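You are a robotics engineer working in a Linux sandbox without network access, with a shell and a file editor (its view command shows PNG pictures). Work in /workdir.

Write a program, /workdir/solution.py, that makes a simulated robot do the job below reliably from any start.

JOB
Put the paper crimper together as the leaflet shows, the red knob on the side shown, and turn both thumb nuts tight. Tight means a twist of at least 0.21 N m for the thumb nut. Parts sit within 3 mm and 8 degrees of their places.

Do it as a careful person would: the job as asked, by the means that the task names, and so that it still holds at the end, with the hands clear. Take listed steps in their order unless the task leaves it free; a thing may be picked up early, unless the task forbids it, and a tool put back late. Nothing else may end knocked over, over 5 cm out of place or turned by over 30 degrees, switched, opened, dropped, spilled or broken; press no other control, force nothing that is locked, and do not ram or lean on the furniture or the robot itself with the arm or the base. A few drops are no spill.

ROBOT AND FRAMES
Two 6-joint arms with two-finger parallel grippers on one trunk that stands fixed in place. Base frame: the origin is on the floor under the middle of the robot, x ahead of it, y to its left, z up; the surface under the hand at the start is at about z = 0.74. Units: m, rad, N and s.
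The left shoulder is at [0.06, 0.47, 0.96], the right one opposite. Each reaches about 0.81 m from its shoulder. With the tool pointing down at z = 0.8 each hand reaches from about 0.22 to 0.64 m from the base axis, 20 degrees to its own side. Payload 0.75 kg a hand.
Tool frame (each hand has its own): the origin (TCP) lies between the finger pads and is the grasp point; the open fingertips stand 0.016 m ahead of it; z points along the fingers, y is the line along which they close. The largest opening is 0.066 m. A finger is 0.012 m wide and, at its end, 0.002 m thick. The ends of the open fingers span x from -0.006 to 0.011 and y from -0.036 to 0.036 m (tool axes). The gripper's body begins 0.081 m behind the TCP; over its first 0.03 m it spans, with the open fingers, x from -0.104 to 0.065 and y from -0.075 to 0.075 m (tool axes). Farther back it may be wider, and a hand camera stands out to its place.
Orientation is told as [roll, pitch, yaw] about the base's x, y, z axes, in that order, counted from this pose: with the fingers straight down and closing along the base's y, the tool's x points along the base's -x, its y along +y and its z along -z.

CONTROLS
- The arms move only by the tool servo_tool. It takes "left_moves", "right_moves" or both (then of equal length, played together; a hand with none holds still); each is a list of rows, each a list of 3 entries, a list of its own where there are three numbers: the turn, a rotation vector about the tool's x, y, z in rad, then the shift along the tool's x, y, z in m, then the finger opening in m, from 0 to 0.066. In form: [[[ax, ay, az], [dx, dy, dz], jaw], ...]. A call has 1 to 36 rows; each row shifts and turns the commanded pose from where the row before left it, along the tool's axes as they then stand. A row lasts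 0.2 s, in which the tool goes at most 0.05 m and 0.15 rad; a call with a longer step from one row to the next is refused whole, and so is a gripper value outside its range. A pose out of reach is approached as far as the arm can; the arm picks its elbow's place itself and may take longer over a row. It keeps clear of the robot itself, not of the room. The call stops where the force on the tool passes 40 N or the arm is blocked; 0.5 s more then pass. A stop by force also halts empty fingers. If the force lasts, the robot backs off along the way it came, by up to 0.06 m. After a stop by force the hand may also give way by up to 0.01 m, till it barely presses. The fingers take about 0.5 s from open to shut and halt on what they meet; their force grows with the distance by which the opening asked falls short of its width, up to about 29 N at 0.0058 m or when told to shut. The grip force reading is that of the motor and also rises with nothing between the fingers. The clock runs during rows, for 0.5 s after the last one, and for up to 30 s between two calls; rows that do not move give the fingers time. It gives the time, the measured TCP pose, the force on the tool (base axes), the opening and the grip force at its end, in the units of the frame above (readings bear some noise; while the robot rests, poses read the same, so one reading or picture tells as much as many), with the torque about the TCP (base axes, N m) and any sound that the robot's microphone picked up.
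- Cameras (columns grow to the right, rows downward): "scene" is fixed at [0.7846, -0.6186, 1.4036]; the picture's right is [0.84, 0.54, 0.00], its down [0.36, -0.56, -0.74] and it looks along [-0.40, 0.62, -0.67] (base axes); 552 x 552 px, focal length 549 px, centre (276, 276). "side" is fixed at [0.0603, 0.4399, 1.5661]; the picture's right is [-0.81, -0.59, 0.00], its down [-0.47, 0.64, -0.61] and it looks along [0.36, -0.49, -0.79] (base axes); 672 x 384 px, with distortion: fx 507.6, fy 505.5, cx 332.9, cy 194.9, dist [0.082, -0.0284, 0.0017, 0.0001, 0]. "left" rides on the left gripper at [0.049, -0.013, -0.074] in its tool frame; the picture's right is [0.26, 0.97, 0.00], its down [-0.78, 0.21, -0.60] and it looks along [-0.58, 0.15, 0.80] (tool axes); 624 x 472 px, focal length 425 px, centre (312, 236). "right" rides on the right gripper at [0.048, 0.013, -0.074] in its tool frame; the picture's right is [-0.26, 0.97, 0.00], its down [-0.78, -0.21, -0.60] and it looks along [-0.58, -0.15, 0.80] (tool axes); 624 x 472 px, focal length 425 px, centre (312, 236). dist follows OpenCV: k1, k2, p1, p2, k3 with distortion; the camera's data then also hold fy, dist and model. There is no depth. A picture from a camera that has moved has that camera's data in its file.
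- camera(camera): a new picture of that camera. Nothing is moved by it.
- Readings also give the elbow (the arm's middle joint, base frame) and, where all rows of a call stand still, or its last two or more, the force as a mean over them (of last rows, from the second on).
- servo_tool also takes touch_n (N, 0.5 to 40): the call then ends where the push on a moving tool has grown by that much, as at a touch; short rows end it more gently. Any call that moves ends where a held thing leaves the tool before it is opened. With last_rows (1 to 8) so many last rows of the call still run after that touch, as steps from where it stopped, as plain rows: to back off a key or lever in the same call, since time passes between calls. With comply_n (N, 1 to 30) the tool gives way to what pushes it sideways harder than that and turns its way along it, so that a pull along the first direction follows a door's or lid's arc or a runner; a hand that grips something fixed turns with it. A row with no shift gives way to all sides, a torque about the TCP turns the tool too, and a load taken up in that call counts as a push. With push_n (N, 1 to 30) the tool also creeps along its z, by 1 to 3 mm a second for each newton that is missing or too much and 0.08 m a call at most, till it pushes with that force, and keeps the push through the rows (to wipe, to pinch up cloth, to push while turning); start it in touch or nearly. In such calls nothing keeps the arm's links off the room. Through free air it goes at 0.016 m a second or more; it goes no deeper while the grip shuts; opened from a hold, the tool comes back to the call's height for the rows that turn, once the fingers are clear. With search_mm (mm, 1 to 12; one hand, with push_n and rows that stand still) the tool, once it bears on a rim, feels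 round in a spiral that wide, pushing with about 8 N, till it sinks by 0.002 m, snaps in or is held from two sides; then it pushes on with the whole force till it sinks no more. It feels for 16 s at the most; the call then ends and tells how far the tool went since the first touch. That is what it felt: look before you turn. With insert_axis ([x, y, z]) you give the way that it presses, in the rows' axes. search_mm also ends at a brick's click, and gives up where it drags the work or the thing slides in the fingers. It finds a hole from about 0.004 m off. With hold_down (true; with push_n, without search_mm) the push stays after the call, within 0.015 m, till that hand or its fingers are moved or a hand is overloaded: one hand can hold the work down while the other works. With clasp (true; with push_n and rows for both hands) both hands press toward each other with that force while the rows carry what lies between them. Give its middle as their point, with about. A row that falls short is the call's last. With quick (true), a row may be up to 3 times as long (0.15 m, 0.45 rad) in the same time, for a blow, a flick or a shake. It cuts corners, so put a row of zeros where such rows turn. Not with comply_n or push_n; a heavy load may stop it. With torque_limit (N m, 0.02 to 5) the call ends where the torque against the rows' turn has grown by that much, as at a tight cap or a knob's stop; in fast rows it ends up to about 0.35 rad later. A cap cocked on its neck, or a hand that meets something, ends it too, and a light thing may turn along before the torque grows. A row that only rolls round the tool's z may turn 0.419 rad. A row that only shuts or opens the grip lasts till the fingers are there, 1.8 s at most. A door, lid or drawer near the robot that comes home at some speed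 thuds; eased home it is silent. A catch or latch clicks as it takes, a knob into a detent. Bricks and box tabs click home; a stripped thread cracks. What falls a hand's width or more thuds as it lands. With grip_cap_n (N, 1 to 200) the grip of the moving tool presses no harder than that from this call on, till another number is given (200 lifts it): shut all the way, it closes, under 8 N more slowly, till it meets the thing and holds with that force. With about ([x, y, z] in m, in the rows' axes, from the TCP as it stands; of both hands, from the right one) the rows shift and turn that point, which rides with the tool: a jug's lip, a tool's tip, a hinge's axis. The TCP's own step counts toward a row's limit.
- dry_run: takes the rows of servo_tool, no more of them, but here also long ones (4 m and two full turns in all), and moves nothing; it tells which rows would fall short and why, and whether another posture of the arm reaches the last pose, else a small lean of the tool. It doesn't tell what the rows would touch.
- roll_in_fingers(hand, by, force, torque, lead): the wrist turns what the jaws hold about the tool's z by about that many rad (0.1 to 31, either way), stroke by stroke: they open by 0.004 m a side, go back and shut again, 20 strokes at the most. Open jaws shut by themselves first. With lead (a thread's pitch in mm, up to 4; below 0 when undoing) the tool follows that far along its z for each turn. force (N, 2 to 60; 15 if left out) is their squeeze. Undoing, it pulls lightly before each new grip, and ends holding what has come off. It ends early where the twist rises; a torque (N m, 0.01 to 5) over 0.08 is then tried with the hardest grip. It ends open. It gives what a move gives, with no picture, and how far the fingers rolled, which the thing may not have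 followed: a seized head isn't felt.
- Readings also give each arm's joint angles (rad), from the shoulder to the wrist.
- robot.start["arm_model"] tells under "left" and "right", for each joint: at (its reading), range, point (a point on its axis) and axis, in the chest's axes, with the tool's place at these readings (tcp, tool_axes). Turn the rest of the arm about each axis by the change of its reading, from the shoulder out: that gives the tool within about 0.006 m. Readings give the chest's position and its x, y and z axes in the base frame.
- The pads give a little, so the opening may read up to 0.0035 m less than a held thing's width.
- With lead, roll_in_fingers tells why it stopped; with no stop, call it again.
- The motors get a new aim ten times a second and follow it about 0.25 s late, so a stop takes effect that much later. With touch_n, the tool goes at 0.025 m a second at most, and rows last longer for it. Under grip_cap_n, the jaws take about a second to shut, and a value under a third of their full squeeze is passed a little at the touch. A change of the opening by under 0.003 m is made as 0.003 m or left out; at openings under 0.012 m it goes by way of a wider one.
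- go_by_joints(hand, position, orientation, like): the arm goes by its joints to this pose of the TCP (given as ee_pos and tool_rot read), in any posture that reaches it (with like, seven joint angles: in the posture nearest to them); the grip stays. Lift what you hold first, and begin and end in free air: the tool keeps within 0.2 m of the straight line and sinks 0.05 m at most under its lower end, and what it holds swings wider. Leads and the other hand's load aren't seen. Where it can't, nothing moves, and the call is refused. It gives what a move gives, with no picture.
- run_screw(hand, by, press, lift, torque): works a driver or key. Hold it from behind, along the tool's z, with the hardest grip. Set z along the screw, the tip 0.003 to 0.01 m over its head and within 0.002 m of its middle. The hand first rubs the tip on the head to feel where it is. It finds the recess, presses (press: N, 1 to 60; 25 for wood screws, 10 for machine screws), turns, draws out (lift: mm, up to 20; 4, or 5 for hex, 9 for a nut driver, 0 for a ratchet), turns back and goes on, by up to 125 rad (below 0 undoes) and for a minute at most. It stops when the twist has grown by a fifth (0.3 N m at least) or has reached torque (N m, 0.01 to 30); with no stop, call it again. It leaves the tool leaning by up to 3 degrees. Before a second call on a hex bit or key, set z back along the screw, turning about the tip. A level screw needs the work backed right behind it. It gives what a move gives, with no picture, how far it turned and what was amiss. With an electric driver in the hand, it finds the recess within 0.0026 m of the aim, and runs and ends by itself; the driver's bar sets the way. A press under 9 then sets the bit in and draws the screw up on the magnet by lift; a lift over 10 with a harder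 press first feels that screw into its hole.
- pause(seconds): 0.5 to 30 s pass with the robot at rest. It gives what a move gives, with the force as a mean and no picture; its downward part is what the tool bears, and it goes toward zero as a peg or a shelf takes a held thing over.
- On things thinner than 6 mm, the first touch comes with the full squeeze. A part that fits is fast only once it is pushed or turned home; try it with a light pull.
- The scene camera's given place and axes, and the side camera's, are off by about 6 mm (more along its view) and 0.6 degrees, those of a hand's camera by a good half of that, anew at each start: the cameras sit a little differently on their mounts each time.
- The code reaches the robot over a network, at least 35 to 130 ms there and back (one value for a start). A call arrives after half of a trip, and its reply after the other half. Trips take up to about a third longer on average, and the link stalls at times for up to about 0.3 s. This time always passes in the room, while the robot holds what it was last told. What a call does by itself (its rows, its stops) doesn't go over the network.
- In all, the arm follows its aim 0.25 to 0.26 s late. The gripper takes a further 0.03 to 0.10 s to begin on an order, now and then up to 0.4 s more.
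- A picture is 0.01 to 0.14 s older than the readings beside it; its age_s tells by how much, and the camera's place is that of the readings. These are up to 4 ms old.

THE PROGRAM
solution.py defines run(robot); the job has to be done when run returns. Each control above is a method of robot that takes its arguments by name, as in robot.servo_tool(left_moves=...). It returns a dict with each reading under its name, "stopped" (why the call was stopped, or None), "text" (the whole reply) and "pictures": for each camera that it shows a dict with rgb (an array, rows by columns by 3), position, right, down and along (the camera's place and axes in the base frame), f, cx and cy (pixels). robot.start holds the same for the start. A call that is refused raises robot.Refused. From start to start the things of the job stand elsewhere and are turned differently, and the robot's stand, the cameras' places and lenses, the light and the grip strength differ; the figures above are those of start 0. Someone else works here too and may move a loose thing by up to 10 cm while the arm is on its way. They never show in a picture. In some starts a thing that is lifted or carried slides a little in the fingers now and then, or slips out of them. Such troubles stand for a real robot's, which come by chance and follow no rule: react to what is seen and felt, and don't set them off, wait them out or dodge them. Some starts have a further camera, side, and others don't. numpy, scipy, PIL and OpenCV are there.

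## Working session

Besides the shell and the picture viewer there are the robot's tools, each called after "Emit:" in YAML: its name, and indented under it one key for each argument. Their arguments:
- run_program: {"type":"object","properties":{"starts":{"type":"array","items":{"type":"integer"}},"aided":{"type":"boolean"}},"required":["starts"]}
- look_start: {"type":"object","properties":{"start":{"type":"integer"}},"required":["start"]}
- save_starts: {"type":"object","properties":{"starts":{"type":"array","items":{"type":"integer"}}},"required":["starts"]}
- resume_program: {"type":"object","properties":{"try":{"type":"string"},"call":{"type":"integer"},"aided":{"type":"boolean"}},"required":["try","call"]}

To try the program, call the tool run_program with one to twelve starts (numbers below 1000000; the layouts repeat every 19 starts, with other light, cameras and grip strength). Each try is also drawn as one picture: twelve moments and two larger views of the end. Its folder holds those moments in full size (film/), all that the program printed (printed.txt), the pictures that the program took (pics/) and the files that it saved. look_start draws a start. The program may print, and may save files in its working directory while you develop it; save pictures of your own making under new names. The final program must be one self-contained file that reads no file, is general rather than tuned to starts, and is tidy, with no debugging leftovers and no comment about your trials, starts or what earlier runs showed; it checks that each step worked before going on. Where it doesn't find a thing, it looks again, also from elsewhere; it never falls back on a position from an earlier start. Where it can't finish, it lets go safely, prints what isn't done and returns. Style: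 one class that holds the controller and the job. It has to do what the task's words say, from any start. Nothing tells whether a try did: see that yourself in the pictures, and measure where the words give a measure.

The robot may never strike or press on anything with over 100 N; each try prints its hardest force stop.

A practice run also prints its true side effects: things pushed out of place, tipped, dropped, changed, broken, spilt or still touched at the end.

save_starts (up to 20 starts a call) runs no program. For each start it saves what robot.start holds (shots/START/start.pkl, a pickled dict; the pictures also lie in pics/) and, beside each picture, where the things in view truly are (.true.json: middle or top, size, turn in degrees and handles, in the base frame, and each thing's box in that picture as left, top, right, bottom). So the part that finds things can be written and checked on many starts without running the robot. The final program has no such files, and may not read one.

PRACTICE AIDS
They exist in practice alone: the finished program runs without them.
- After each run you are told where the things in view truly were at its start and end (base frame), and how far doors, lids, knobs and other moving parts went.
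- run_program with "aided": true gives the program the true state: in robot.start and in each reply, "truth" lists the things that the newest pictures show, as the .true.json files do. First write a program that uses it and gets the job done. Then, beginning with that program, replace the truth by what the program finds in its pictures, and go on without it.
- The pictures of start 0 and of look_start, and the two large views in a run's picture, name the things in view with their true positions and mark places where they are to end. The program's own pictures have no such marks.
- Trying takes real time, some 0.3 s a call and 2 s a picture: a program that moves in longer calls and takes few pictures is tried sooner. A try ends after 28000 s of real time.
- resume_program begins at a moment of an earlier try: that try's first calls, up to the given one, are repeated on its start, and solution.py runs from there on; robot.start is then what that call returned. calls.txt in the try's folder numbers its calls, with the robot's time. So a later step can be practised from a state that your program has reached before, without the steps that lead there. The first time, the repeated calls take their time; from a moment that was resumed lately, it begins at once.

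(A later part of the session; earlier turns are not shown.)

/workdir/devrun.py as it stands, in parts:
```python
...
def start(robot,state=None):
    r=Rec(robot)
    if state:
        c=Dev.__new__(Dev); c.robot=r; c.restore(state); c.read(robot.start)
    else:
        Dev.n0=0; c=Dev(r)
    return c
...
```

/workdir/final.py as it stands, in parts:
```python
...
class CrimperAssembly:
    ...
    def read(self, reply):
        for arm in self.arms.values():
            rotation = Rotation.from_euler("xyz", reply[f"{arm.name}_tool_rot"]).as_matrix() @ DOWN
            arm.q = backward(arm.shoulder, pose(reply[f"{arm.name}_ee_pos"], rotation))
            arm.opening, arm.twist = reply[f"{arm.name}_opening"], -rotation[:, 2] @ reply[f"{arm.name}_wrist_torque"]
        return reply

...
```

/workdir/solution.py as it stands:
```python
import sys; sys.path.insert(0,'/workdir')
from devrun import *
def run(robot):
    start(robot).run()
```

```bash
cd /workdir && grep -il "crack" runs/*/log.txt | head; cat src/00_head.py src/10_geom.py src/20_shape.py src/30_fit.py
```

```text
"""Puts the paper crimper together as its leaflet shows and tightens both thumb nuts.

The hand cameras find each part by its colour and fit its outline to the picture's edges. Pictures of the
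fingers and of the crimper's frame calibrate the cameras and the arms. The frame is drawn to where both hands
reach it, the parts are lowered into it in the leaflet's order, and the nuts are turned until they resist.
Last, the crimper is slid back to where its frame stood.
"""
from itertools import product
from types import SimpleNamespace as Record

import cv2
import numpy as np
from scipy.linalg import block_diag
from scipy.spatial import ConvexHull
from scipy.spatial.transform import Rotation

MM = 1e-3
DEG = np.pi / 180
X, Y, Z = np.eye(3)
DOWN = np.diag([-1.0, 1, -1])


# Poses are 4 x 4 matrices; steps and twists are a shift followed by a rotation vector.

def length(vector):
    return float(np.linalg.norm(vector))


def unit(vector):
    return np.asarray(vector, float) / (length(vector) + 1e-12)


def turn(vector):
    return cv2.Rodrigues(np.array(vector, float))[0]


def turn_vector(rotation):
    return Rotation.from_matrix(rotation).as_rotvec()


def pose(place=(0, 0, 0), rotation=np.eye(3)):
    result = np.eye(4)
    result[:3, 3], result[:3, :3] = place, rotation
    return result


def turned(vector):
    return pose(rotation=turn(vector))


def inv(t):
    return pose(-t[:3, :3].T @ t[:3, 3], t[:3, :3].T)


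def apply(t, points):
    return np.asarray(points, float) @ t[:3, :3].T + t[:3, 3]


def skew(v):
    return np.array([[0, -v[2], v[1]], [v[2], 0, -v[0]], [-v[1], v[0], 0.0]])


def screw(twist):
    """The pose reached by following a twist for unit time."""
    angle, k = max(length(twist[3:]), 1e-4), skew(twist[3:])
    sweep = np.eye(3) + (1 - np.cos(angle)) / angle**2 * k + (angle - np.sin(angle)) / angle**3 * k @ k
    return pose(sweep @ twist[:3], turn(twist[3:]))


def unscrew(t):
    """The twist that leads to a pose."""
    spin = turn_vector(t[:3, :3])
    sweep = np.array([screw(np.r_[axis, spin])[:3, 3] for axis in (X, Y, Z)]).T
    return np.r_[np.linalg.solve(sweep, t[:3, 3]), spin]


def adjoint(t):
    """Carries a twist from the axes of a pose into the axes that the pose is given in."""
    r = t[:3, :3]
    return np.block([[r, skew(t[:3, 3]) @ r], [np.zeros((3, 3)), r]])


def difference(a, b):
    """The step, in the common axes, that leads from pose a to pose b."""
    return np.r_[b[:3, 3] - a[:3, 3], turn_vector(b[:3, :3] @ a[:3, :3].T)]


def displaced(t, step):
    return pose(t[:3, 3] + step[:3], turn(step[3:]) @ t[:3, :3])


def lifted(t, height):
    return pose(height * Z) @ t


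def line(a, b, shift, angle):
    """Poses after a up to b, at most the given shift and angle apart."""
    step = difference(a, b)
    count = int(max(length(step[:3]) / shift, length(step[3:]) / angle)) + 1
    return [displaced(a, step * (k + 1) / count) for k in range(count)]


def spread(shift_mm, turn_deg):
    """The square root of a pose's covariance with independent axes."""
    return np.diag(np.r_[np.broadcast_to(shift_mm, 3) * MM, np.broadcast_to(turn_deg, 3) * DEG])


def root(covariance):
    sizes, axes = np.linalg.eigh(covariance)
    return axes * np.sqrt(np.maximum(sizes, 1e-14))


# A solid is a set of convex pieces, each given by its corners in mm, and the rims of its holes.

def box(xs, ys, zs):
    return np.array(list(product(xs, ys, zs)), float)


def ring(radius, z, x=0.0, y=0.0, sides=24):
    angle = (np.arange(sides) + 0.5) * 2 * np.pi / sides
    return np.c_[x + radius * np.cos(angle), y + radius * np.sin(angle), np.full(sides, z)]


def lathe(profile, x=0.0, y=0.0, sides=24):
    """A body of revolution about z, from (radius, z) pairs."""
    return np.vstack([ring(radius, z, x, y, sides) for radius, z in profile])


def rounded_box(xs, ys, zs, radius):
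    steps = np.array([0, 30, 60, 90]) * DEG
    ball = np.array([(np.cos(u) * np.cos(v), np.sin(u) * np.cos(v), np.sin(v)) for u in steps for v in steps])
    corners = box(xs, ys, zs)
    return np.vstack([c + np.sign(c - corners.mean(0)) * radius * (ball - 1) for c in corners])


def solid(pieces, rims=()):
    """Works out the faces, the edges (ends, both normals, sharpness), points on them (skin) and inside (core)."""
    pieces = [np.asarray(piece, float) * MM for piece in pieces]
    planes, starts, edges = [], [], []
    for points in pieces:
        hull = ConvexHull(points)
        faces, face = np.unique(hull.equations.round(6) + 0.0, axis=0, return_inverse=True)
        starts.append(sum(map(len, planes)))
        planes.append(faces)
        for (i, k), j in np.ndenumerate(hull.neighbors):
            if j > i and face[i] != face[j]:
                n, m = faces[face[i], :3], faces[face[j], :3]
                edges.append(np.r_[points[np.delete(hull.simplices[i], k)].ravel(), n, m, n @ m < 0.8])
    for points, normal in rims:
        edges += [np.r_[a * MM, b * MM, normal, normal, 1] for a, b in zip(points, np.roll(points, 1, axis=0))]
    shape = Record(pieces=pieces, corners=np.vstack(pieces), planes=np.vstack(planes), starts=np.array(starts))
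    edges = np.array(edges)
    a, b, n, m, _ = np.split(edges, [3, 6, 9, 12], axis=1)
    before, beside, beyond = (distance(shape, (a + b) / 2 + 0.05 * MM * way) < 0 for way in (n - m, m - n, n + m))
    seam = (np.abs((n * m).sum(1)) < 1e-5) & (before != beside) & ~beyond
    shape.edges = edges[~seam]
    skin = np.vstack([np.linspace(p, q, int(length(q - p) / (3 * MM)) + 2) for p, q in zip(a, b)])
    shape.skin = skin[np.unique(np.round(skin / (2.5 * MM)), axis=0, return_index=True)[1]]
    shape.bounds = np.array([shape.corners.min(0), shape.corners.max(0)])
    cloud = np.random.default_rng(0).uniform(*shape.bounds, (1000, 3))
    shape.core = cloud[distance(shape, cloud) < 0]
    shape.middle, shape.radius = shape.bounds.mean(0), length(np.diff(shape.bounds, axis=0)) / 2
    return shape


def distance(shape, points):
    """A lower bound of each point's distance from a solid, negative inside it."""
    heights = points @ shape.planes[:, :3].T + shape.planes[:, 3]
    return np.maximum.reduceat(heights, shape.starts, axis=1).min(axis=1)


def gap(first, at_first, second, at_second, far=30 * MM):
    """About how far two solids are apart, up to a limit."""
    least, carry = far, inv(at_first) @ at_second
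    if length(apply(carry, second.middle) - first.middle) > first.radius + second.radius + far:
        return far
    for shape, points in ((first, apply(carry, second.skin)), (second, apply(inv(carry), first.skin))):
        points = points[((points > shape.bounds[0] - far) & (points < shape.bounds[1] + far)).all(axis=1)]
        if len(points):
            least = min(least, distance(shape, points).min())
    return least


def clearance(things, points):
    """Each point's distance from the nearest of the boxes that bound some (solid, pose) pairs."""
    offsets = [np.abs(apply(inv(where), points) - shape.middle) - (shape.bounds[1] - shape.middle)
               for shape, where in things]
    return np.linalg.norm(np.maximum(offsets, 0), axis=2).min(axis=0)


def hides(shape, eye, points, margin):
    """Which points a solid, grown by the margin, hides from the eye."""
    height = (shape.planes[:, :3] @ eye + shape.planes[:, 3] - margin).astype(np.float32)
    rate = ((points - eye) @ shape.planes[:, :3].T).astype(np.float32)
    rate[rate == 0] = 1e-12
    share = -height / rate
    enter = np.maximum.reduceat(np.where(rate < 0, share, 0), shape.starts, axis=1)
    leave = np.minimum.reduceat(np.where(rate > 0, share, 1), shape.starts, axis=1)
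    return (enter < leave).any(axis=1)


def outline(shape, eye, spacing):
    """Points, an angle apart, on the edges that face the eye, and those edges' directions."""
    a, b, n, m, sharp = np.split(shape.edges, [3, 6, 9, 12], axis=1)
    first, second = ((eye - a) * n).sum(1) > 0, ((eye - a) * m).sum(1) > 0
    shown = (first != second) | (first & (sharp[:, 0] > 0))
    a, b = a[shown], b[shown]
    to_a, to_b = ((p - eye) / np.linalg.norm(p - eye, axis=1, keepdims=True) for p in (a, b))
    ends = np.r_[0, np.cumsum(np.linalg.norm(to_a - to_b, axis=1) + 1e-9)]
    at = np.interp(np.arange(spacing / 2, ends[-1], spacing), ends, np.arange(len(ends)))
    index = at.astype(int)
    along = (b - a)[index]
    return a[index] + (at - index)[:, None] * along, along / np.linalg.norm(along, axis=1, keepdims=True)


# A view is a picture with its camera's pose and the (solid, pose) screens that may stand in the way.

EDGE_WAYS = 8


def make_view(picture):
    rgb = np.ascontiguousarray(picture["rgb"])
    axes = Rotation.from_matrix(np.c_[picture["right"], picture["down"], picture["along"]]).as_matrix()
    return Record(rgb=rgb, size=np.array(rgb.shape[1::-1]), focal=float(picture["f"]), maps={}, screens=[],
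                  centre=np.array([picture["cx"], picture["cy"]]) - 0.5, camera=pose(picture["position"], axes),
                  tone=cv2.GaussianBlur(np.sqrt(rgb.astype(np.float32) + 12), (0, 0), 0.7))


def project(view, points):
    """The pixels of points in the camera's axes."""
    return points[:, :2] / np.maximum(points[:, 2:], 1e-3) * view.focal + view.centre


def cast(view, pixels, height):
    """Where the rays of pixels meet a level plane."""
    rays = np.c_[(pixels - view.centre) / view.focal, np.ones(len(pixels))] @ view.camera[:3, :3].T
    return view.camera[:3, 3] + rays * (height - view.camera[2, 3]) / np.minimum(rays[:, 2:], -1e-3)


def in_sight(view, where, points, shapes=()):
    """Which points at a pose lie in the picture, with neither a screen nor a solid at that pose before them."""
    eye, seen = view.camera[:3, 3], apply(inv(view.camera) @ where, points)
    pixels = project(view, seen)
    keep = (seen[:, 2] > 0.02) & ((pixels >= 3) & (pixels < view.size - 4)).all(axis=1)
    screens = [(shape, where, -0.12 * MM) for shape in shapes] + [(*screen, 0.7 * MM) for screen in view.screens]
    for screen, at, margin in screens:
        if keep.any():
            keep[keep] = ~hides(screen, apply(inv(at), eye), apply(inv(at) @ where, points[keep]), margin)
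    return keep


def visible_outline(view, shape, where, spacing):
    points, along = outline(shape, apply(inv(where), view.camera[:3, 3]), spacing / view.focal)
    keep = in_sight(view, where, points, [shape])
    return points[keep], along[keep]


def linearise(view, where, points, along):
    """The pixels of edge points, the edges' normals, and how a twist in the solid's axes moves the pixels."""
    to_camera = inv(view.camera) @ where
    p = apply(to_camera, points)
    change = np.zeros((len(p), 2, 3))
    change[:, 0, 0] = change[:, 1, 1] = 1
    change[:, :, 2] = -p[:, :2] / p[:, 2:]
    change = (change * view.focal / p[:, 2:, None]) @ to_camera[:3, :3]
    tangent = np.einsum("nij,nj->ni", change, along)
    normals = tangent[:, ::-1] * [1, -1] / (np.linalg.norm(tangent, axis=1, keepdims=True) + 1e-9)
    return project(view, p), normals, np.concatenate([change, np.cross(points[:, None], change)], axis=2)


def edge_map(view, blur):
    """For each direction of an edge, how much more of it there is near each pixel than round about."""
    if not view.maps:
        gx, gy = (cv2.Sobel(view.tone, -1, k, 1 - k, scale=1 / 8) for k in (1, 0))
        xx, yy, xy = (cv2.GaussianBlur(cv2.transform(m, np.ones((1, 3))), (0, 0), 0.8)
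                      for m in (gx * gx, gy * gy, gx * gy))
        power, heading = cv2.cartToPolar(xx - yy, 2 * xy)
        strength = 250 * power / (power + 0.25**2)
        view.maps[0] = [np.uint8(strength * np.exp(3 * (np.cos(heading - 2 * np.pi * k / EDGE_WAYS) - 1)))
                        for k in range(EDGE_WAYS)]
    if blur not in view.maps:
        kernel = np.ones((blur | 1, blur | 1), np.uint8)
        near = [cv2.GaussianBlur(cv2.dilate(m, kernel), (0, 0), blur / 2) for m in view.maps[0]]
        view.maps[blur] = np.array([0.4 * m - 0.24 * cv2.blur(m, (6 * blur + 9,) * 2) for m in near], np.int8)
    return view.maps[blur]


def nearest_edges(view, pixels, normals, sigma):
    """The offset along each normal to the likeliest edge, and that edge's strength from 0 to 1."""
    offsets = np.arange(-np.ceil(2.5 * sigma) - 2, np.ceil(2.5 * sigma) + 2.1, 0.5)
    probes = pixels[:, None] + offsets[None, :, None] * normals[:, None]
    across = normals[:, None, ::-1] * [1, -1]
    profile = sum(cv2.remap(view.tone, (probes + k * across).astype(np.float32), None, cv2.INTER_LINEAR,
                            borderMode=cv2.BORDER_REPLICATE) for k in (-1.5, 0, 1.5)) / 3
    slope = np.linalg.norm(profile[:, 2:] - profile[:, :-2], axis=2)
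    left, middle, right = slope[:, :-2], slope[:, 1:-1], slope[:, 2:]
    strength = np.where((middle > left) & (middle >= right), middle**2 / (middle**2 + 0.2**2), 0)
    place = offsets[2:-2] + 0.25 * (right - left) / np.maximum(2 * middle - left - right, 1e-6)
    liking = strength * (1 + 0.3 * np.minimum(middle, 2)) * np.exp(-0.5 * (offsets[2:-2] / sigma) ** 2)
    best = np.arange(len(pixels)), liking.argmax(axis=1)
    return np.where(strength[best] > 0, place[best], 0), strength[best]


def likely_starts(view, shape, guess, basis, spacing, keep):
    """Samples poses round the guess and returns the few whose outline meets the most edges."""
    points, along = visible_outline(view, shape, guess, spacing)
    if not len(points):
        return [np.zeros(6)]
    stride = len(points) // 220 + 1
    pixels, normals, change = linearise(view, guess, points[::stride], along[::stride])
    way = np.round(np.arctan2(normals[:, 1], normals[:, 0]) / np.pi * EDGE_WAYS).astype(int) % EDGE_WAYS
    moves = change @ basis
    sizes, axes = np.linalg.eigh(np.einsum("nik,nil->kl", moves, moves) / len(moves))
    sizes = np.sqrt(np.maximum(sizes, 1e-12))

    def ranked(samples, blur):
        at = (pixels[:, :, None] + 0.5 + moves @ samples.T).astype(np.int32)
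        u, v = np.clip(at[:, 0], 0, view.size[0] - 1), np.clip(at[:, 1], 0, view.size[1] - 1)
        score = (edge_map(view, blur)[way[:, None], v, u] * ((u == at[:, 0]) & (v == at[:, 1]))).mean(axis=0)
        return samples[np.argsort(0.3 * (samples**2).sum(1) - score)]

    random = np.random.default_rng(0)
    samples = np.vstack([np.zeros(6), 1.2 * random.normal(size=(2000, 6))])
    for blur in [b for b in (10, 5) if sizes[-1] > 2.5 * b] + [2, 2]:
        best = ranked(samples, blur)[:50]
        jitter = random.normal(size=(1000, 6)) * np.minimum(0.6, 0.6 * blur / sizes)
        samples = np.vstack([best, np.tile(best, (20, 1)) + jitter @ axes.T])
    starts = []
    for sample in ranked(samples, 2)[:300]:
        if len(starts) < keep and all(length((sample - other) @ axes * sizes) > 3.5 for other in starts):
            starts.append(sample)
    return starts


def refine(view, shape, guess, basis, spacing, x):
    """Draws a solid's outline onto the nearest edges by robust least squares."""
    for round_, sigma in enumerate((2.5, 2.0, 1.5, 1.2, 1.0, 0.8, 0.8)):
        where = guess @ screw(basis @ x)
        if round_ in (0, 3):
            points, along = visible_outline(view, shape, where, spacing)
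        if len(points) < 10:
            return Record(pose=guess, match=0.0, count=0, merit=0.0, twist=np.zeros(6), doubt=basis @ basis.T)
        pixels, normals, change = linearise(view, where, points, along)
        gaps, strengths = nearest_edges(view, pixels, normals, sigma)
        rows = np.einsum("ni,nij->nj", normals, change) @ basis
        step = np.zeros(6)
        for _ in range(3):
            weight = 0.25 * strengths / (1 + ((gaps - rows @ step) / (0.7 * sigma)) ** 2) ** 2
            information = rows.T @ (rows * weight[:, None]) + np.eye(6)
            step = np.linalg.solve(information, rows.T @ (weight * gaps) - x)
        x = x + step
    match = np.mean(np.minimum(strengths / 0.6, 1) * np.exp(-0.5 * ((gaps - rows @ step) / 0.8) ** 2))
    return Record(pose=guess @ screw(basis @ x), match=match, count=len(gaps), merit=match - 0.002 * x @ x,
                  twist=basis @ x, doubt=basis @ np.linalg.inv(information) @ basis.T)


def fit(view, shape, guess, basis, spacing=3.0, tries=3):
    """The pose of a solid that best explains a view; the basis spans the guess's likely error, in its own axes.

    The result's match is the share of the outline that lies on edges, its doubt the covariance of its twist.
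    """
    starts = likely_starts(view, shape, guess, basis, spacing, tries)
    return max((refine(view, shape, guess, basis, spacing, x) for x in starts), key=lambda found: found.merit)
```

```bash
cd /workdir && cat src/35_colour.py src/50_kin.py src/70_see.py; sed -n 36,400p src/75_find.py
```

```text
# Colours are told relative to the green of the mat, which takes out the camera's cast.

def mat_green(views):
    rgb = np.vstack([view.rgb[::4, ::4].reshape(-1, 3) for view in views]) + 8.0
    return np.median(rgb[rgb[:, 0] < 0.82 * rgb[:, 1]], axis=0)


def colour_masks(view, green, over_mat):
    level = np.log((cv2.GaussianBlur(view.rgb, (0, 0), 0.7) + np.float32(8)) / green)
    light, red, blue = level[..., 1], level[..., 0] - level[..., 1], level[..., 2] - level[..., 1]
    unlike_table = over_mat | (blue < 0.04) | (light > 0.3)
    return {"green": (red < 0.14) & (np.abs(blue) < 0.1) & (light > -0.7),
            "blue": (blue > 0.11) & (red < np.where(light > 0.3, 0.36, 0.2)),
            "pale": (red > 0.17) & (red < 0.58) & (np.abs(blue) < 0.21) & (light > -1) & unlike_table,
            "wood": (red > 0.35 - 0.3 * blue) & (red < 0.62 - 0.5 * blue) & (blue < -0.13) & (blue > -0.7),
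            "yellow": (blue < -0.33) & (red < 0.51 - 0.17 * blue),
            "orange": (blue < -0.25) & (red > 0.62 - 0.15 * blue),
            "red": (red > 0.9) & (blue > -0.25)}


def silhouette(view, shape, where, size=None, corner=0, scale=1):
    """A solid's mask in the picture, or in a window of it that is shrunk by a scale."""
    mask = np.zeros((view.size if size is None else size)[::-1], np.uint8)
    for piece in shape.pieces:
        points = apply(inv(view.camera) @ where, piece)
        if (points[:, 2] > 3 * MM).sum() > 2:
            pixels = (project(view, points[points[:, 2] > 3 * MM]) - corner + 0.5) / scale - 0.5
            cv2.fillConvexPoly(mask, cv2.convexHull(np.round(16 * pixels).astype(np.int32)), 1, cv2.LINE_8, 4)
    return mask


def grown(mask, pixels):
    return cv2.dilate(mask.astype(np.uint8), np.ones((2 * pixels + 1,) * 2, np.uint8)) > 0


def shrunk(mask, pixels):
    return ~grown(~mask, pixels)


def coloured(view, sort):
    return np.any([view.colours[colour] for colour in sort.colours], axis=0)


def rated_fit(view, sort, guess, slack):
    """A fit, also rated by how much of it is shown and by how far its colours fill that, but not its surround.

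    It is good if it would do to find the thing, and there if it bears out that the thing is where expected.
    """
    found, colour = fit(view, sort.shape, guess, slack, spacing=2.0), coloured(view, sort)
    inside = silhouette(view, sort.shape, found.pose) > 0
    about = grown(inside, 3 + int(0.12 * np.sqrt(inside.sum()))) & ~grown(inside, 2) & view.unscreened
    shown = in_sight(view, found.pose, sort.shape.core)
    u, v = project(view, apply(inv(view.camera) @ found.pose, sort.shape.core[shown])).round().astype(int).T
    found.fill, halo = (hits.sum() / (len(hits) + 5) for hits in (colour[v, u], colour[about]))
    found.shown, found.good = shown.mean(), found.match > 0.5 and 1.5 * found.match + found.fill - halo > 1.4
    found.there = found.match > 0.45 and 1.5 * found.match + found.fill > 1.3
    found.merit += found.fill - halo + 0.4 * found.shown
    return found


def slide_to_votes(view, votes, shape, where):
    """Slides a solid level to where its silhouette gathers the most votes; gives their number and the pose."""
    corners = project(view, apply(inv(view.camera) @ where, shape.corners))
    span = min(np.ptp(corners, axis=0).max(), 900)
    scale = int(span / 45) + 1
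    size = np.minimum(np.ptp(corners, axis=0), span) // scale + 6
    corner, size, play = (corners.min(axis=0) - 3 * scale).astype(int), size.astype(int), int(0.3 * span / scale)
    stamp = silhouette(view, shape, where, size, corner, scale)
    stamp = 1.4 * stamp - 0.4 * grown(stamp, 2)
    shift = np.c_[np.eye(2), play * scale - corner]
    window = cv2.warpAffine(votes, shift, tuple(((size + 2 * play) * scale).tolist()), flags=cv2.INTER_NEAREST)
    window = cv2.resize(window, None, fx=1 / scale, fy=1 / scale, interpolation=cv2.INTER_AREA)
    _, most, _, at = cv2.minMaxLoc(cv2.matchTemplate(window + 0.3 * np.abs(window), stamp.astype(np.float32),
                                                     cv2.TM_CCORR))
    origin = project(view, apply(inv(view.camera), where[None, :3, 3])) + (np.array(at) - play) * scale
    return most * scale**2, pose(cast(view, origin, where[2, 3])[0], where[:3, :3])


# Both arms have the same chain: waist, shoulder, elbow, forearm roll, wrist pitch and wrist roll.

UPPER_ARM = np.array([0.05955, 0, 0.3])
FOREARM, HAND_LENGTH = 0.3, 0.1997
ELBOW_STRAIGHT = np.arctan2(UPPER_ARM[0], UPPER_ARM[2])
JOINT_RANGE = np.array([[-2.9, -1.7, ELBOW_STRAIGHT + 0.28, -1.6, 0.3, -2.9], [2.9, 1.15, 2.9, 1.6, 2.12, 2.9]])
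REACH = 0.598
TRUNK_EDGE = 0.188, 0.848  # x and z
ROLL = np.eye(6)[5]


def forward(shoulder, q):
    """The tool's pose at given joint angles."""
    waist = turn(q[0] * Z)
    forearm = waist @ turn((q[1] + q[2]) * Y)
    tool = forearm @ turn(q[3] * Z) @ turn(q[4] * Y) @ turn(q[5] * Z)
    elbow = shoulder + waist @ turn(q[1] * Y) @ UPPER_ARM
    return pose(elbow + FOREARM * forearm[:, 2] + HAND_LENGTH * tool[:, 2], tool)


def backward(shoulder, tool):
    """The joint angles for a tool pose; beyond reach, those of the stretched arm pointing that way."""
    wrist, upper = tool[:3, 3] - HAND_LENGTH * tool[:3, 2] - shoulder, length(UPPER_ARM)
    bend = np.arccos(np.clip((wrist @ wrist - upper**2 - FOREARM**2) / (2 * upper * FOREARM), -1, 1))
    waist = np.arctan2(wrist[1], wrist[0])
    dip = np.arctan2(length(wrist[:2]), wrist[2]) - np.arctan2(FOREARM * np.sin(bend), upper + FOREARM * np.cos(bend))
    m = (turn(waist * Z) @ turn((dip + bend) * Y)).T @ tool[:3, :3]
    return np.array([waist, dip - ELBOW_STRAIGHT, bend + ELBOW_STRAIGHT, np.arctan2(m[1, 2], m[0, 2]),
                     np.arccos(np.clip(m[2, 2], -1, 1)), np.arctan2(m[2, 1], -m[2, 0])])


def joint_lag(q, way):
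    """How far the soft joints rest from their aim: a sag, less a band of friction against their way."""
    stretch = length(UPPER_ARM) * np.sin(q[1] + ELBOW_STRAIGHT) + FOREARM * np.sin(q[1] + q[2])
    sag, friction = np.array([0, 69 * stretch - 8, 7, 0, 0, 0]), np.array([3, 31 * stretch + 5, 7, 2, 3, 3])
    return (sag - way * friction) * 1e-3


def derivative(function, x, step=1e-4):
    """How a pose moves, in the common axes, with each entry of its argument."""
    here = function(x)
    return np.array([difference(here, function(x + step * e)) / step for e in np.eye(len(x))]).T



    # Calibrating the cameras and the arms

    def snap(self, arm):
        view = make_view(self.robot.camera(camera=arm.name)["pictures"][arm.name])
        view.arm, view.q, view.opening = arm, arm.q, arm.opening
        return view

    def orient(self, view, things=()):
        """Gives a view the best known pose of its camera, with the fingers and other things as screens."""
        view.tool = self.tool(view.arm, view.q)
        view.camera = view.tool @ view.arm.mount
        view.screens = hand_solids(view.tool, view.opening)[1:] + list(things)
        view.unscreened = ~grown(sum(silhouette(view, *screen) for screen in view.screens), 2)
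        return view

    def look(self, arm):
        return self.tint(self.orient(self.snap(arm)))

    def tint(self, view):
        grid = np.mgrid[:view.size[0]:4, :view.size[1]:4].T + 1.5
        inside = self.inside_mat(cast(view, grid.reshape(-1, 2), MAT_TOP)).reshape(grid.shape[:2])
        view.colours = colour_masks(view, view.arm.green, cv2.resize(inside, view.size.tolist()) > 0)
        return view

    def calibrate_camera(self, arm, views):
        """Finds the camera's cast, and from its pictures of the open fingers where it truly sits on the hand."""
        fingers = solid([piece + side * views[0].opening / 2 / MM * Y for side in (1, -1)
                         for piece in finger_pieces(side)])
        twists = []
        for view in views:
            view.camera, view.screens = arm.mount, []
            twists.append(fit(view, fingers, np.eye(4), adjoint(arm.mount) @ spread(4.5, 0.3), tries=6).twist)
        arm.mount, arm.green = screw(-np.median(twists, axis=0)) @ arm.mount, mat_green(views)

    def frame(self, errors=None):
        x, y, yaw = (self.errors if errors is None else errors)[18:]
        return pose((x, y, MAT_TOP + FEET), turn(yaw * Z))

    def place_frame(self, where, shift, angle):
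        """Takes the frame to stand at a pose, give or take a further shift and angle."""
        self.errors[18:] = *where[:2, 3], np.arctan2(where[1, 0], where[0, 0])
        self.doubt[18:, 18:] += np.diag([shift, shift, angle]) ** 2

    def landmark(self, view):
        """Screens a view for sighting the frame; gives the frame's solid, joined by its parts if they hide it."""
        others = self.loose() + self.load(view.arm, self.tool(view.arm, view.q))[3:]
        self.orient(view, others + self.seated())
        if len(visible_outline(view, FRAME, self.frame(), 3.0)[0]) > 100:
            return FRAME
        self.orient(view, others + [thing for thing in self.seated() if thing[0] is NUT.shape])
        return self.crimper

    def sight_frame(self, view, near=None, least=0.55):
        """Fits the frame in a view, if given near a pose, and lets the fit correct the arm's errors and its place."""
        def seen(errors):
            return inv(self.tool(view.arm, view.q, errors) @ view.arm.mount) @ self.frame(errors)

        back, doubt, share = inv(seen(self.errors)), self.doubt.copy(), view.arm.share
        doubt[share, share] += np.diag(self.DRIFT**2)
        slopes = derivative(lambda errors: back @ seen(errors), self.errors)
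        expected = slopes @ doubt @ slopes.T
        shape, basis = self.landmark(view), root(expected)
        if near is None:
            found = fit(view, shape, self.frame(), basis, tries=5)
        else:
            start = np.linalg.solve(basis, unscrew(inv(self.frame()) @ near))
            found = refine(view, shape, self.frame(), basis, 3.0, start)
        if found.match < least or found.count < 70:
            return None
        gain = doubt @ slopes.T @ np.linalg.inv(expected)
        self.errors = self.errors + gain @ found.twist
        self.doubt = doubt - gain @ (expected - found.doubt) @ gain.T
        return found

    def find_frame(self, views):
        """Finds the frame in one hand's views, near its last place or else by its colour, and sights it in them all."""
        views = sorted(views, key=lambda view: -self.tint(self.orient(view)).colours["blue"].sum())
        if not any(self.sight_frame(view, least=0.75) for view in views[:3]):
            colours = STAND.colours + [colour for part in self.parts if part.seated for colour in part.sort.colours]
            sort = Record(**{**vars(STAND), "shape": self.crimper, "colours": colours})
            finds = [(found, view) for view in views for found in self.search(self.orient(view), sort, 0.4)]
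            found, best = max(finds, key=lambda pair: pair[0].match, default=(None, None))
            if found is None or found.match < 0.72:
                return False
            self.place_frame(found.pose, 0.1, 0.5)
            if not self.sight_frame(best, near=found.pose):
                return False
        for view in views:
            self.sight_frame(view)
        return True
    def lies(self, sort, place):
        """The ways in which a thing may lie at a place; a block may also lean on the mat's edge."""
        if sort not in (BRASS, NYLON) or abs(self.inside_mat(place)) > 0.02:
            return sort.lies
        inward = [self.inside_mat(place + MM * way) - self.inside_mat(place - MM * way) for way in (X, Y, Z)]
        axis = unit(np.cross(inward, Z))
        return [(turn(tilt * DEG * axis) @ rotation, 0) for rotation, _ in sort.lies for tilt in (0, 20, 38)]

    def search(self, view, sort, shown):
        """The things of a sort of which a view shows at least a share."""
        votes, finds = np.where(coloured(view, sort), np.float32(1), np.float32(-1)) * view.unscreened, []
        blobs = grown(shrunk(view.colours[sort.colours[0]] & (votes > 0), 1), 1)
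        _, _, stats, middles = cv2.connectedComponentsWithStats(np.uint8(blobs))
        for area, middle in zip(stats[1:, 4], middles[1:]):
            place = cast(view, middle[None], MAT_TOP + 0.015)[0]
            sizes = np.sort(np.ptp(sort.shape.corners, axis=0)) * view.focal / length(place - view.camera[:3, 3])
            if not 0.25 * sizes[0] * sizes[1] < area < 4 * sizes[1] * sizes[2] or self.inside_mat(place) < -0.045:
                continue
            guesses = []
            for rotation, clearance in self.lies(sort, place):
                where = pose(place, rotation)
                for _ in range(2):
                    level = apply(where, sort.anchor)[2] - self.height(sort.shape, where) + clearance
                    where = pose(cast(view, middle[None], level)[0] - rotation @ sort.anchor, rotation)
                guesses.append(slide_to_votes(view, votes, sort.shape, where))
            guesses.sort(key=lambda guess: -guess[0])
            fits = [rated_fit(view, sort, where, sort.slack) for _, where in guesses[:6]]
            finds.append(max(fits, key=lambda found: found.merit))
        return [found for found in finds if found.good and found.shown > shown]

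    def distinct(self, views, sort, shown):
        """The poses, best first, of the things of a sort that the views show beside those already known."""
        finds, poses = [], []
        for view in views:
            finds += self.search(self.tint(self.orient(view, self.things())), sort, shown)
        for found in finds:
            found.backing = sum(other.merit for other in finds if length((other.pose - found.pose)[:3, 3]) < 0.01)
        for found in sorted(finds, key=lambda found: -found.merit - 0.3 * found.backing):
            if all(length(found.pose[:2, 3] - other[:2, 3]) > 0.016 for other in poses):
                poses.append(found.pose)
        return poses

    def spot_parts(self, views, shown):
        """Looks in views for the parts whose place is not known; of a pair, the left hand gets the left one."""
        for sort in (KNOB_ROLLER, PLAIN_ROLLER, BRIDGE, FEED_PLATE, NUT, BRASS, NYLON):
            loose = [part for part in self.parts if part.sort is sort and not part.seated]
            poses = [part.pose for part in loose if part.pose is not None]
            if len(poses) < len(loose):
                poses = (poses + self.distinct(views, sort, shown) + [None, None])[:len(loose)]
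                for part, where in zip(loose, sorted(poses, key=lambda where: 0 if where is None else -where[1, 3])):
                    part.pose = where

    def spot_cradles(self, views, shown):
        self.cradles += [where for where in self.distinct(views, REST, shown) if self.inside_mat(where[:3, 3]) > 0.015
                         and all(gap(CRADLE, where, *thing) > 0 for thing in self.things()
                                 if thing[0] not in (KNOB_ROLLER.shape, PLAIN_ROLLER.shape))]
```

```bash
cd /workdir && ./build && python - <<'E'
import re
s=open('final.py').read()
for m in re.finditer(r'\n{4,}',s): print('blank',s[:m.start()].count('\n')+1,repr(s[m.end():m.end()+50]))
for m in re.finditer(r'[^\n]\n{1,2}(def |class |# )',s): print('few',s[:m.start()].count('\n')+1,repr(s[m.start()-20:m.end()+40]))
for m in re.finditer(r'\n{3}    ',s): print('inner',s[:m.start()].count('\n')+1,repr(s[m.end():m.end()+50]))
import ast,collections
t=ast.parse(s)
names=collections.Counter(re.findall(r'\b[A-Za-z_]\w*\b',s))
for n in ast.walk(t):
    if isinstance(n,ast.FunctionDef) and names[n.name]<2: print('unused',n.name)
    if isinstance(n,ast.Assign):
        for x in ast.walk(n.targets[0]):
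            if isinstance(x,ast.Name) and names[x.id]<2: print('unused',x.id)
print(re.findall(r'open\(|print\(.*|import .*',s))
E
sed -n '/def short_of_base/,/def awkward/p' final.py
```

```text
1619 lines
few 23 'by a rotation vector.\n\ndef length(vector):\n    return float(np.lina'
few 113 'he rims of its holes.\n\ndef box(xs, ys, zs):\n    return np.array(lis'
few 366 "ut the camera's cast.\n\ndef mat_green(views):\n    rgb = np.vstack([v"
few 444 'the robot and y along\n# the rollers. Every other part has its or'
few 445 'ce, along those axes.\n\ndef frame_solid():\n    pieces = [rounded_box'
few 564 " 12), wiggles=ON_PIN)\n\n# The leaflet's steps: the sort of part, t"
few 566 'ame and the height at\n# which it first meets a pin, a slot or a '
few 572 'crews down from there\n\n# How the finished crimper is moved: to ei'
few 576 '([1.5, 0, -16]) * MM)\n\n# Where the left hand waits, and where it '
unused __init__
['import product', 'import SimpleNamespace as Record', 'import cv2', 'import numpy as np', 'import block_diag', 'import ConvexHull', 'import Rotation', 'print(f"Stopped: {trouble}")', 'print("Not done: " + ", ".join(undone) if undone else "The crimper is put together and both nuts are tight.")']
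    def short_of_base(self, where, back=0.0):
        """The tool pose from which a straight push ahead takes the frame to a pose, drawn back along the fingers."""
        ahead, yaw = difference(self.frame(), where)[[0, 5]]
        return pose(-(ahead + 8 * MM + 0.05 * abs(yaw)) * X) @ where @ PUSH @ pose(-back * Z)

    def push_frame(self, where):
        """Pushes the frame ahead to a pose, step by step, with both fingertips on the near edge of its base."""
        arm = min(self.arms.values(), key=lambda arm: self.strain(arm, np.array([self.frame(), where]) @ PUSH).sum())
        self.make_way(arm)
        arm.jaw = OPEN
        self.travel(arm, self.short_of_base(where, self.HOVER))
        if not self.check_frame(self.snap(arm)):
            return
        self.glide(arm, self.short_of_base(where))
        self.settle(arm, self.short_of_base(where), 1.5 * MM, tries=3)
        blocked = False
        for _ in range(25):
            rest, _, sag = difference(self.tool(arm), where @ PUSH)[:3]
            if blocked or rest < 8 * MM or abs(sag) > 8 * MM:
                break
            lead = self.joints(arm, pose((0.014 - rest) * X) @ where @ PUSH) - arm.q
            blocked = not self.drive(arm, [arm.aim + 0.8 * lead])
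        if rest < difference(self.frame(), where)[0]:
            self.place_frame(pose(-rest * X) @ where, 7 * MM, 0.12)
        self.relax(arm)
        self.glide(arm, self.short_of_base(where, self.HOVER))
        if blocked:
            raise RuntimeError("the crimper catches on its way back to where its frame stood")
        self.check_frame(self.snap(arm))

    def awkward(self, part):
```

```bash
cd /workdir && grep -c block_diag final.py; grep -n block_diag final.py; sed -i '/^from scipy.linalg import block_diag$/d' src/00_head.py; grep -n block_diag src/*.py *.py | grep -v "^final.py\|^old" | head -3
```

```text
1
13:from scipy.linalg import block_diag
```

```bash
cd /workdir && ./build go && python -c "import solution; print('ok')" && rm -rf bak/src_057 && cp -r src bak/src_057 && cp final.py bak/final_057.py && md5sum solution.py final.py
```

```text
1618 lines
ok
0064299f4c2400a932aa2c5b8be822f4  solution.py
0064299f4c2400a932aa2c5b8be822f4  final.py
```

Emit:
run_program:
  starts: [305,308,311,312,313,314,321]

```text
start 305: the program ran to its end; ended at 1031 s after 617 calls; force stops 0; side effects: none; picture: runs/057_start305/film.png
truly, at the start (base frame, m): roller with red knob middle [0.472, -0.322, 0.767], turned 153.0 degrees; plain roller middle [0.654, -0.285, 0.777], turned -90.0 degrees; brass spacer block middle [0.387, -0.065, 0.758], turned -99.0 degrees; nylon pressure block middle [0.4, -0.11, 0.757], turned -36.0 degrees; brass spacer block middle [0.557, -0.132, 0.758], turned 15.0 degrees; nylon pressure block middle [0.495, 0.215, 0.757], turned -131.0 degrees; crimper bridge middle [0.65, 0.235, 0.761], turned -90.0 degrees; feed plate middle [0.555, 0.285, 0.762], turned -90.0 degrees; thumb nut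 middle [0.398, 0.347, 0.756], turned -178.0 degrees; thumb nut middle [0.459, -0.414, 0.756], turned -117.0 degrees; crimper frame middle [0.568, -0.025, 0.808], turned -90.0 degrees; crimper project board middle [0.55, -0.025, 0.759], turned -90.0 degrees
truly, at the end (base frame, m): roller with red knob middle [0.59, -0.034, 0.791], turned -90.0 degrees; plain roller middle [0.591, -0.019, 0.822], turned -90.0 degrees; brass spacer block middle [0.591, 0.039, 0.806], turned -90.0 degrees; nylon pressure block middle [0.59, -0.077, 0.836], turned -90.0 degrees; brass spacer block middle [0.59, -0.077, 0.806], turned -90.0 degrees; crimper bridge middle [0.59, -0.021, 0.849], turned -91.0 degrees; feed plate middle [0.536, -0.019, 0.797], turned -90.0 degrees; thumb nut middle [0.574, 0.038, 0.861], turned 108.0 degrees; thumb nut middle [0.607, -0.078, 0.861], turned -86.0 degrees
The crimper is put together and both nuts are tight.

start 308: the program ran to its end; ended at 1042 s after 636 calls; force stops 0; side effects: none; picture: runs/057_start308/film.png
truly, at the start (base frame, m): roller with red knob middle [0.469, -0.2, 0.777], turned -90.0 degrees; plain roller middle [0.554, -0.185, 0.777], turned -90.0 degrees; brass spacer block middle [0.268, -0.132, 0.751], turned -32.0 degrees; nylon pressure block middle [0.267, 0.078, 0.75], turned -52.0 degrees; brass spacer block middle [0.332, -0.009, 0.758], turned -3.0 degrees; nylon pressure block middle [0.333, 0.223, 0.757], turned 93.0 degrees; crimper bridge middle [0.55, 0.335, 0.761], turned -90.0 degrees; feed plate middle [0.455, 0.385, 0.762], turned -90.0 degrees; thumb nut middle [0.335, 0.401, 0.756], turned 71.0 degrees; thumb nut middle [0.39, -0.286, 0.756], turned -94.0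 degrees; crimper frame middle [0.468, 0.075, 0.808], turned -90.0 degrees; crimper project board middle [0.45, 0.075, 0.759], turned -90.0 degrees
truly, at the end (base frame, m): roller with red knob middle [0.481, 0.059, 0.791], turned -90.0 degrees; plain roller middle [0.482, 0.074, 0.822], turned -90.0 degrees; brass spacer block middle [0.482, 0.016, 0.806], turned 90.0 degrees; nylon pressure block middle [0.482, 0.016, 0.836], turned 90.0 degrees; brass spacer block middle [0.481, 0.132, 0.806], turned 91.0 degrees; nylon pressure block middle [0.481, 0.132, 0.836], turned 90.0 degrees; crimper bridge middle [0.482, 0.074, 0.849], turned -90.0 degrees; feed plate middle [0.427, 0.074, 0.797], turned -90.0 degrees; thumb nut middle [0.464, 0.132, 0.861], turned 156.0 degrees; thumb nut middle [0.499, 0.016, 0.861], turned -151.0 degrees
The crimper is put together and both nuts are tight.

start 311: the program ran to its end; ended at 1009 s after 617 calls; force stops 0; side effects: none; picture: runs/057_start311/film.png
truly, at the start (base frame, m): roller with red knob middle [0.412, -0.248, 0.767], turned 1.0 degrees; plain roller middle [0.604, -0.185, 0.777], turned -90.0 degrees; brass spacer block middle [0.428, 0.247, 0.758], turned -73.0 degrees; nylon pressure block middle [0.335, -0.041, 0.757], turned 3.0 degrees; brass spacer block middle [0.458, -0.164, 0.758], turned -111.0 degrees; nylon pressure block middle [0.312, 0.023, 0.75], turned -10.0 degrees; crimper bridge middle [0.6, 0.335, 0.761], turned -90.0 degrees; feed plate middle [0.505, 0.385, 0.762], turned -90.0 degrees; thumb nut middle [0.388, 0.379, 0.756], turned -101.0 degrees; thumb nut middle [0.414, -0.325, 0.756], turned -144.0 degrees; crimper frame middle [0.518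, 0.075, 0.808], turned -90.0 degrees; crimper project board middle [0.5, 0.075, 0.759], turned -90.0 degrees
truly, at the end (base frame, m): roller with red knob middle [0.529, 0.056, 0.791], turned -90.0 degrees; plain roller middle [0.53, 0.071, 0.822], turned -90.0 degrees; brass spacer block middle [0.53, 0.128, 0.806], turned -90.0 degrees; nylon pressure block middle [0.53, 0.013, 0.836], turned -90.0 degrees; brass spacer block middle [0.529, 0.013, 0.806], turned 90.0 degrees; nylon pressure block middle [0.53, 0.128, 0.836], turned -90.0 degrees; crimper bridge middle [0.53, 0.071, 0.849], turned -91.0 degrees; feed plate middle [0.475, 0.071, 0.797], turned 90.0 degrees; thumb nut middle [0.513, 0.129, 0.861], turned -162.0 degrees; thumb nut middle [0.547, 0.013, 0.861], turned -139.0 degrees
The crimper is put together and both nuts are tight.

start 312: the program ran to its end; ended at 1045 s after 666 calls; force stops 0; side effects: none; picture: runs/057_start312/film.png
truly, at the start (base frame, m): roller with red knob middle [0.519, -0.25, 0.777], turned -90.0 degrees; plain roller middle [0.604, -0.235, 0.777], turned -90.0 degrees; brass spacer block middle [0.354, 0.15, 0.758], turned -143.0 degrees; nylon pressure block middle [0.397, 0.278, 0.757], turned -17.0 degrees; brass spacer block middle [0.35, -0.039, 0.758], turned 88.0 degrees; nylon pressure block middle [0.32, 0.314, 0.751], turned -87.0 degrees; crimper bridge middle [0.6, 0.285, 0.761], turned -90.0 degrees; feed plate middle [0.505, 0.335, 0.762], turned -90.0 degrees; thumb nut middle [0.369, 0.379, 0.756], turned 0.0 degrees; thumb nut middle [0.38, -0.338, 0.756], turned -16.0 degrees; crimper frame middle [0.517, 0.025, 0.808], turned -90.0 degrees; crimper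 project board middle [0.5, 0.025, 0.759], turned -90.0 degrees
truly, at the end (base frame, m): roller with red knob middle [0.544, 0.006, 0.791], turned -89.0 degrees; plain roller middle [0.544, 0.021, 0.822], turned -89.0 degrees; brass spacer block middle [0.543, 0.079, 0.806], turned -89.0 degrees; nylon pressure block middle [0.545, -0.037, 0.836], turned -89.0 degrees; brass spacer block middle [0.544, -0.037, 0.806], turned -89.0 degrees; nylon pressure block middle [0.544, 0.079, 0.836], turned -89.0 degrees; crimper bridge middle [0.543, 0.02, 0.849], turned -90.0 degrees; feed plate middle [0.489, 0.02, 0.797], turned -89.0 degrees; thumb nut middle [0.526, 0.079, 0.861], turned -56.0 degrees; thumb nut middle [0.561, -0.037, 0.861], turned -55.0 degrees
The crimper is put together and both nuts are tight.

start 313: the program ran to its end; ended at 1005 s after 612 calls; force stops 0; side effects: none; picture: runs/057_start313/film.png
truly, at the start (base frame, m): roller with red knob middle [0.432, -0.336, 0.767], turned 87.0 degrees; plain roller middle [0.554, -0.285, 0.777], turned -90.0 degrees; brass spacer block middle [0.262, -0.244, 0.75], turned 153.0 degrees; nylon pressure block middle [0.269, 0.033, 0.75], turned -158.0 degrees; brass spacer block middle [0.478, -0.159, 0.758], turned -116.0 degrees; nylon pressure block middle [0.351, -0.088, 0.757], turned 80.0 degrees; crimper bridge middle [0.55, 0.235, 0.761], turned -90.0 degrees; feed plate middle [0.455, 0.285, 0.762], turned -90.0 degrees; thumb nut middle [0.356, 0.333, 0.756], turned -47.0 degrees; thumb nut middle [0.495, -0.312, 0.756], turned -174.0 degrees; crimper frame middle [0.468, -0.025, 0.808], turned -90.0 degrees; crimper project board middle [0.45, -0.025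, 0.759], turned -90.0 degrees
truly, at the end (base frame, m): roller with red knob middle [0.484, -0.044, 0.791], turned -89.0 degrees; plain roller middle [0.485, -0.029, 0.822], turned -89.0 degrees; brass spacer block middle [0.485, -0.087, 0.806], turned -89.0 degrees; nylon pressure block middle [0.483, 0.029, 0.836], turned -89.0 degrees; brass spacer block middle [0.483, 0.029, 0.806], turned 91.0 degrees; nylon pressure block middle [0.486, -0.087, 0.836], turned 91.0 degrees; crimper bridge middle [0.484, -0.029, 0.849], turned 91.0 degrees; feed plate middle [0.43, -0.03, 0.797], turned -89.0 degrees; thumb nut middle [0.466, 0.029, 0.861], turned 143.0 degrees; thumb nut middle [0.502, -0.087, 0.861], turned -175.0 degrees
The crimper is put together and both nuts are tight.

start 314: the program ran to its end; ended at 1030 s after 630 calls; force stops 0; side effects: none; picture: runs/057_start314/film.png
truly, at the start (base frame, m): roller with red knob middle [0.569, -0.3, 0.777], turned -90.0 degrees; plain roller middle [0.654, -0.285, 0.777], turned -90.0 degrees; brass spacer block middle [0.411, -0.143, 0.758], turned 61.0 degrees; nylon pressure block middle [0.437, -0.099, 0.757], turned -22.0 degrees; brass spacer block middle [0.393, -0.296, 0.758], turned -180.0 degrees; nylon pressure block middle [0.429, -0.026, 0.757], turned 72.0 degrees; crimper bridge middle [0.65, 0.235, 0.761], turned -90.0 degrees; feed plate middle [0.555, 0.285, 0.762], turned -90.0 degrees; thumb nut middle [0.406, 0.336, 0.756], turned 68.0 degrees; thumb nut middle [0.418, -0.383, 0.756], turned -51.0 degrees; crimper frame middle [0.568, -0.025, 0.808], turned -90.0 degrees; crimper project board middle [0.55, -0.025, 0.759], turned -90.0 degrees
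truly, at the end (base frame, m): roller with red knob middle [0.581, -0.035, 0.791], turned -90.0 degrees; plain roller middle [0.582, -0.02, 0.822], turned -90.0 degrees; brass spacer block middle [0.581, 0.038, 0.806], turned -90.0 degrees; nylon pressure block middle [0.582, -0.078, 0.836], turned -90.0 degrees; brass spacer block middle [0.581, -0.078, 0.806], turned 90.0 degrees; crimper bridge middle [0.58, -0.02, 0.849], turned -90.0 degrees; feed plate middle [0.527, -0.019, 0.797], turned -90.0 degrees; thumb nut middle [0.564, 0.038, 0.861], turned 15.0 degrees; thumb nut middle [0.598, -0.078, 0.861], turned 111.0 degrees
The crimper is put together and both nuts are tight.

start 321: the program ran to its end; ended at 945 s after 584 calls; force stops 0; side effects: none; picture: runs/057_start321/film.png
truly, at the start (base frame, m): roller with red knob middle [0.519, -0.2, 0.777], turned -90.0 degrees; plain roller middle [0.604, -0.185, 0.777], turned -90.0 degrees; brass spacer block middle [0.314, -0.053, 0.751], turned 111.0 degrees; nylon pressure block middle [0.311, 0.054, 0.751], turned 78.0 degrees; brass spacer block middle [0.425, 0.027, 0.758], turned 58.0 degrees; nylon pressure block middle [0.432, 0.269, 0.757], turned -54.0 degrees; crimper bridge middle [0.6, 0.335, 0.761], turned -90.0 degrees; feed plate middle [0.505, 0.385, 0.762], turned -90.0 degrees; thumb nut middle [0.381, 0.405, 0.756], turned -107.0 degrees; thumb nut middle [0.403, -0.26, 0.756], turned 20.0 degrees; crimper frame middle [0.518, 0.075, 0.808], turned -90.0 degrees; crimper project board middle [0.5, 0.075, 0.759], turned -90.0 degrees
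truly, at the end (base frame, m): roller with red knob middle [0.536, 0.055, 0.791], turned -90.0 degrees; plain roller middle [0.537, 0.07, 0.822], turned -90.0 degrees; brass spacer block middle [0.536, 0.012, 0.806], turned 90.0 degrees; nylon pressure block middle [0.536, 0.012, 0.836], turned 90.0 degrees; brass spacer block middle [0.537, 0.128, 0.806], turned 90.0 degrees; nylon pressure block middle [0.537, 0.128, 0.836], turned -90.0 degrees; crimper bridge middle [0.536, 0.07, 0.849], turned -90.0 degrees; feed plate middle [0.482, 0.07, 0.797], turned 90.0 degrees; thumb nut middle [0.52, 0.129, 0.861], turned 155.0 degrees; thumb nut middle [0.553, 0.012, 0.861], turned -23.0 degrees
The crimper is put together and both nuts are tight.
```

```bash
cd /workdir; for s in 305 314; do ls runs/057_start$s/; ls runs/057_start$s/film | tail -4; ls runs/057_start$s/pics | grep png | tail -5; done
```

```text
calls.txt
film
film.png
pics
printed.txt
solution.py
08_552s.png
09_688s.png
10_947s.png
11_1031s.png
623_right.png
637_right.png
641_right.png
644_right.png
664_right.png
calls.txt
film
film.png
pics
printed.txt
solution.py
08_541s.png
09_762s.png
10_905s.png
11_1030s.png
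640_right.png
653_right.png
656_right.png
660_right.png
679_right.png
```

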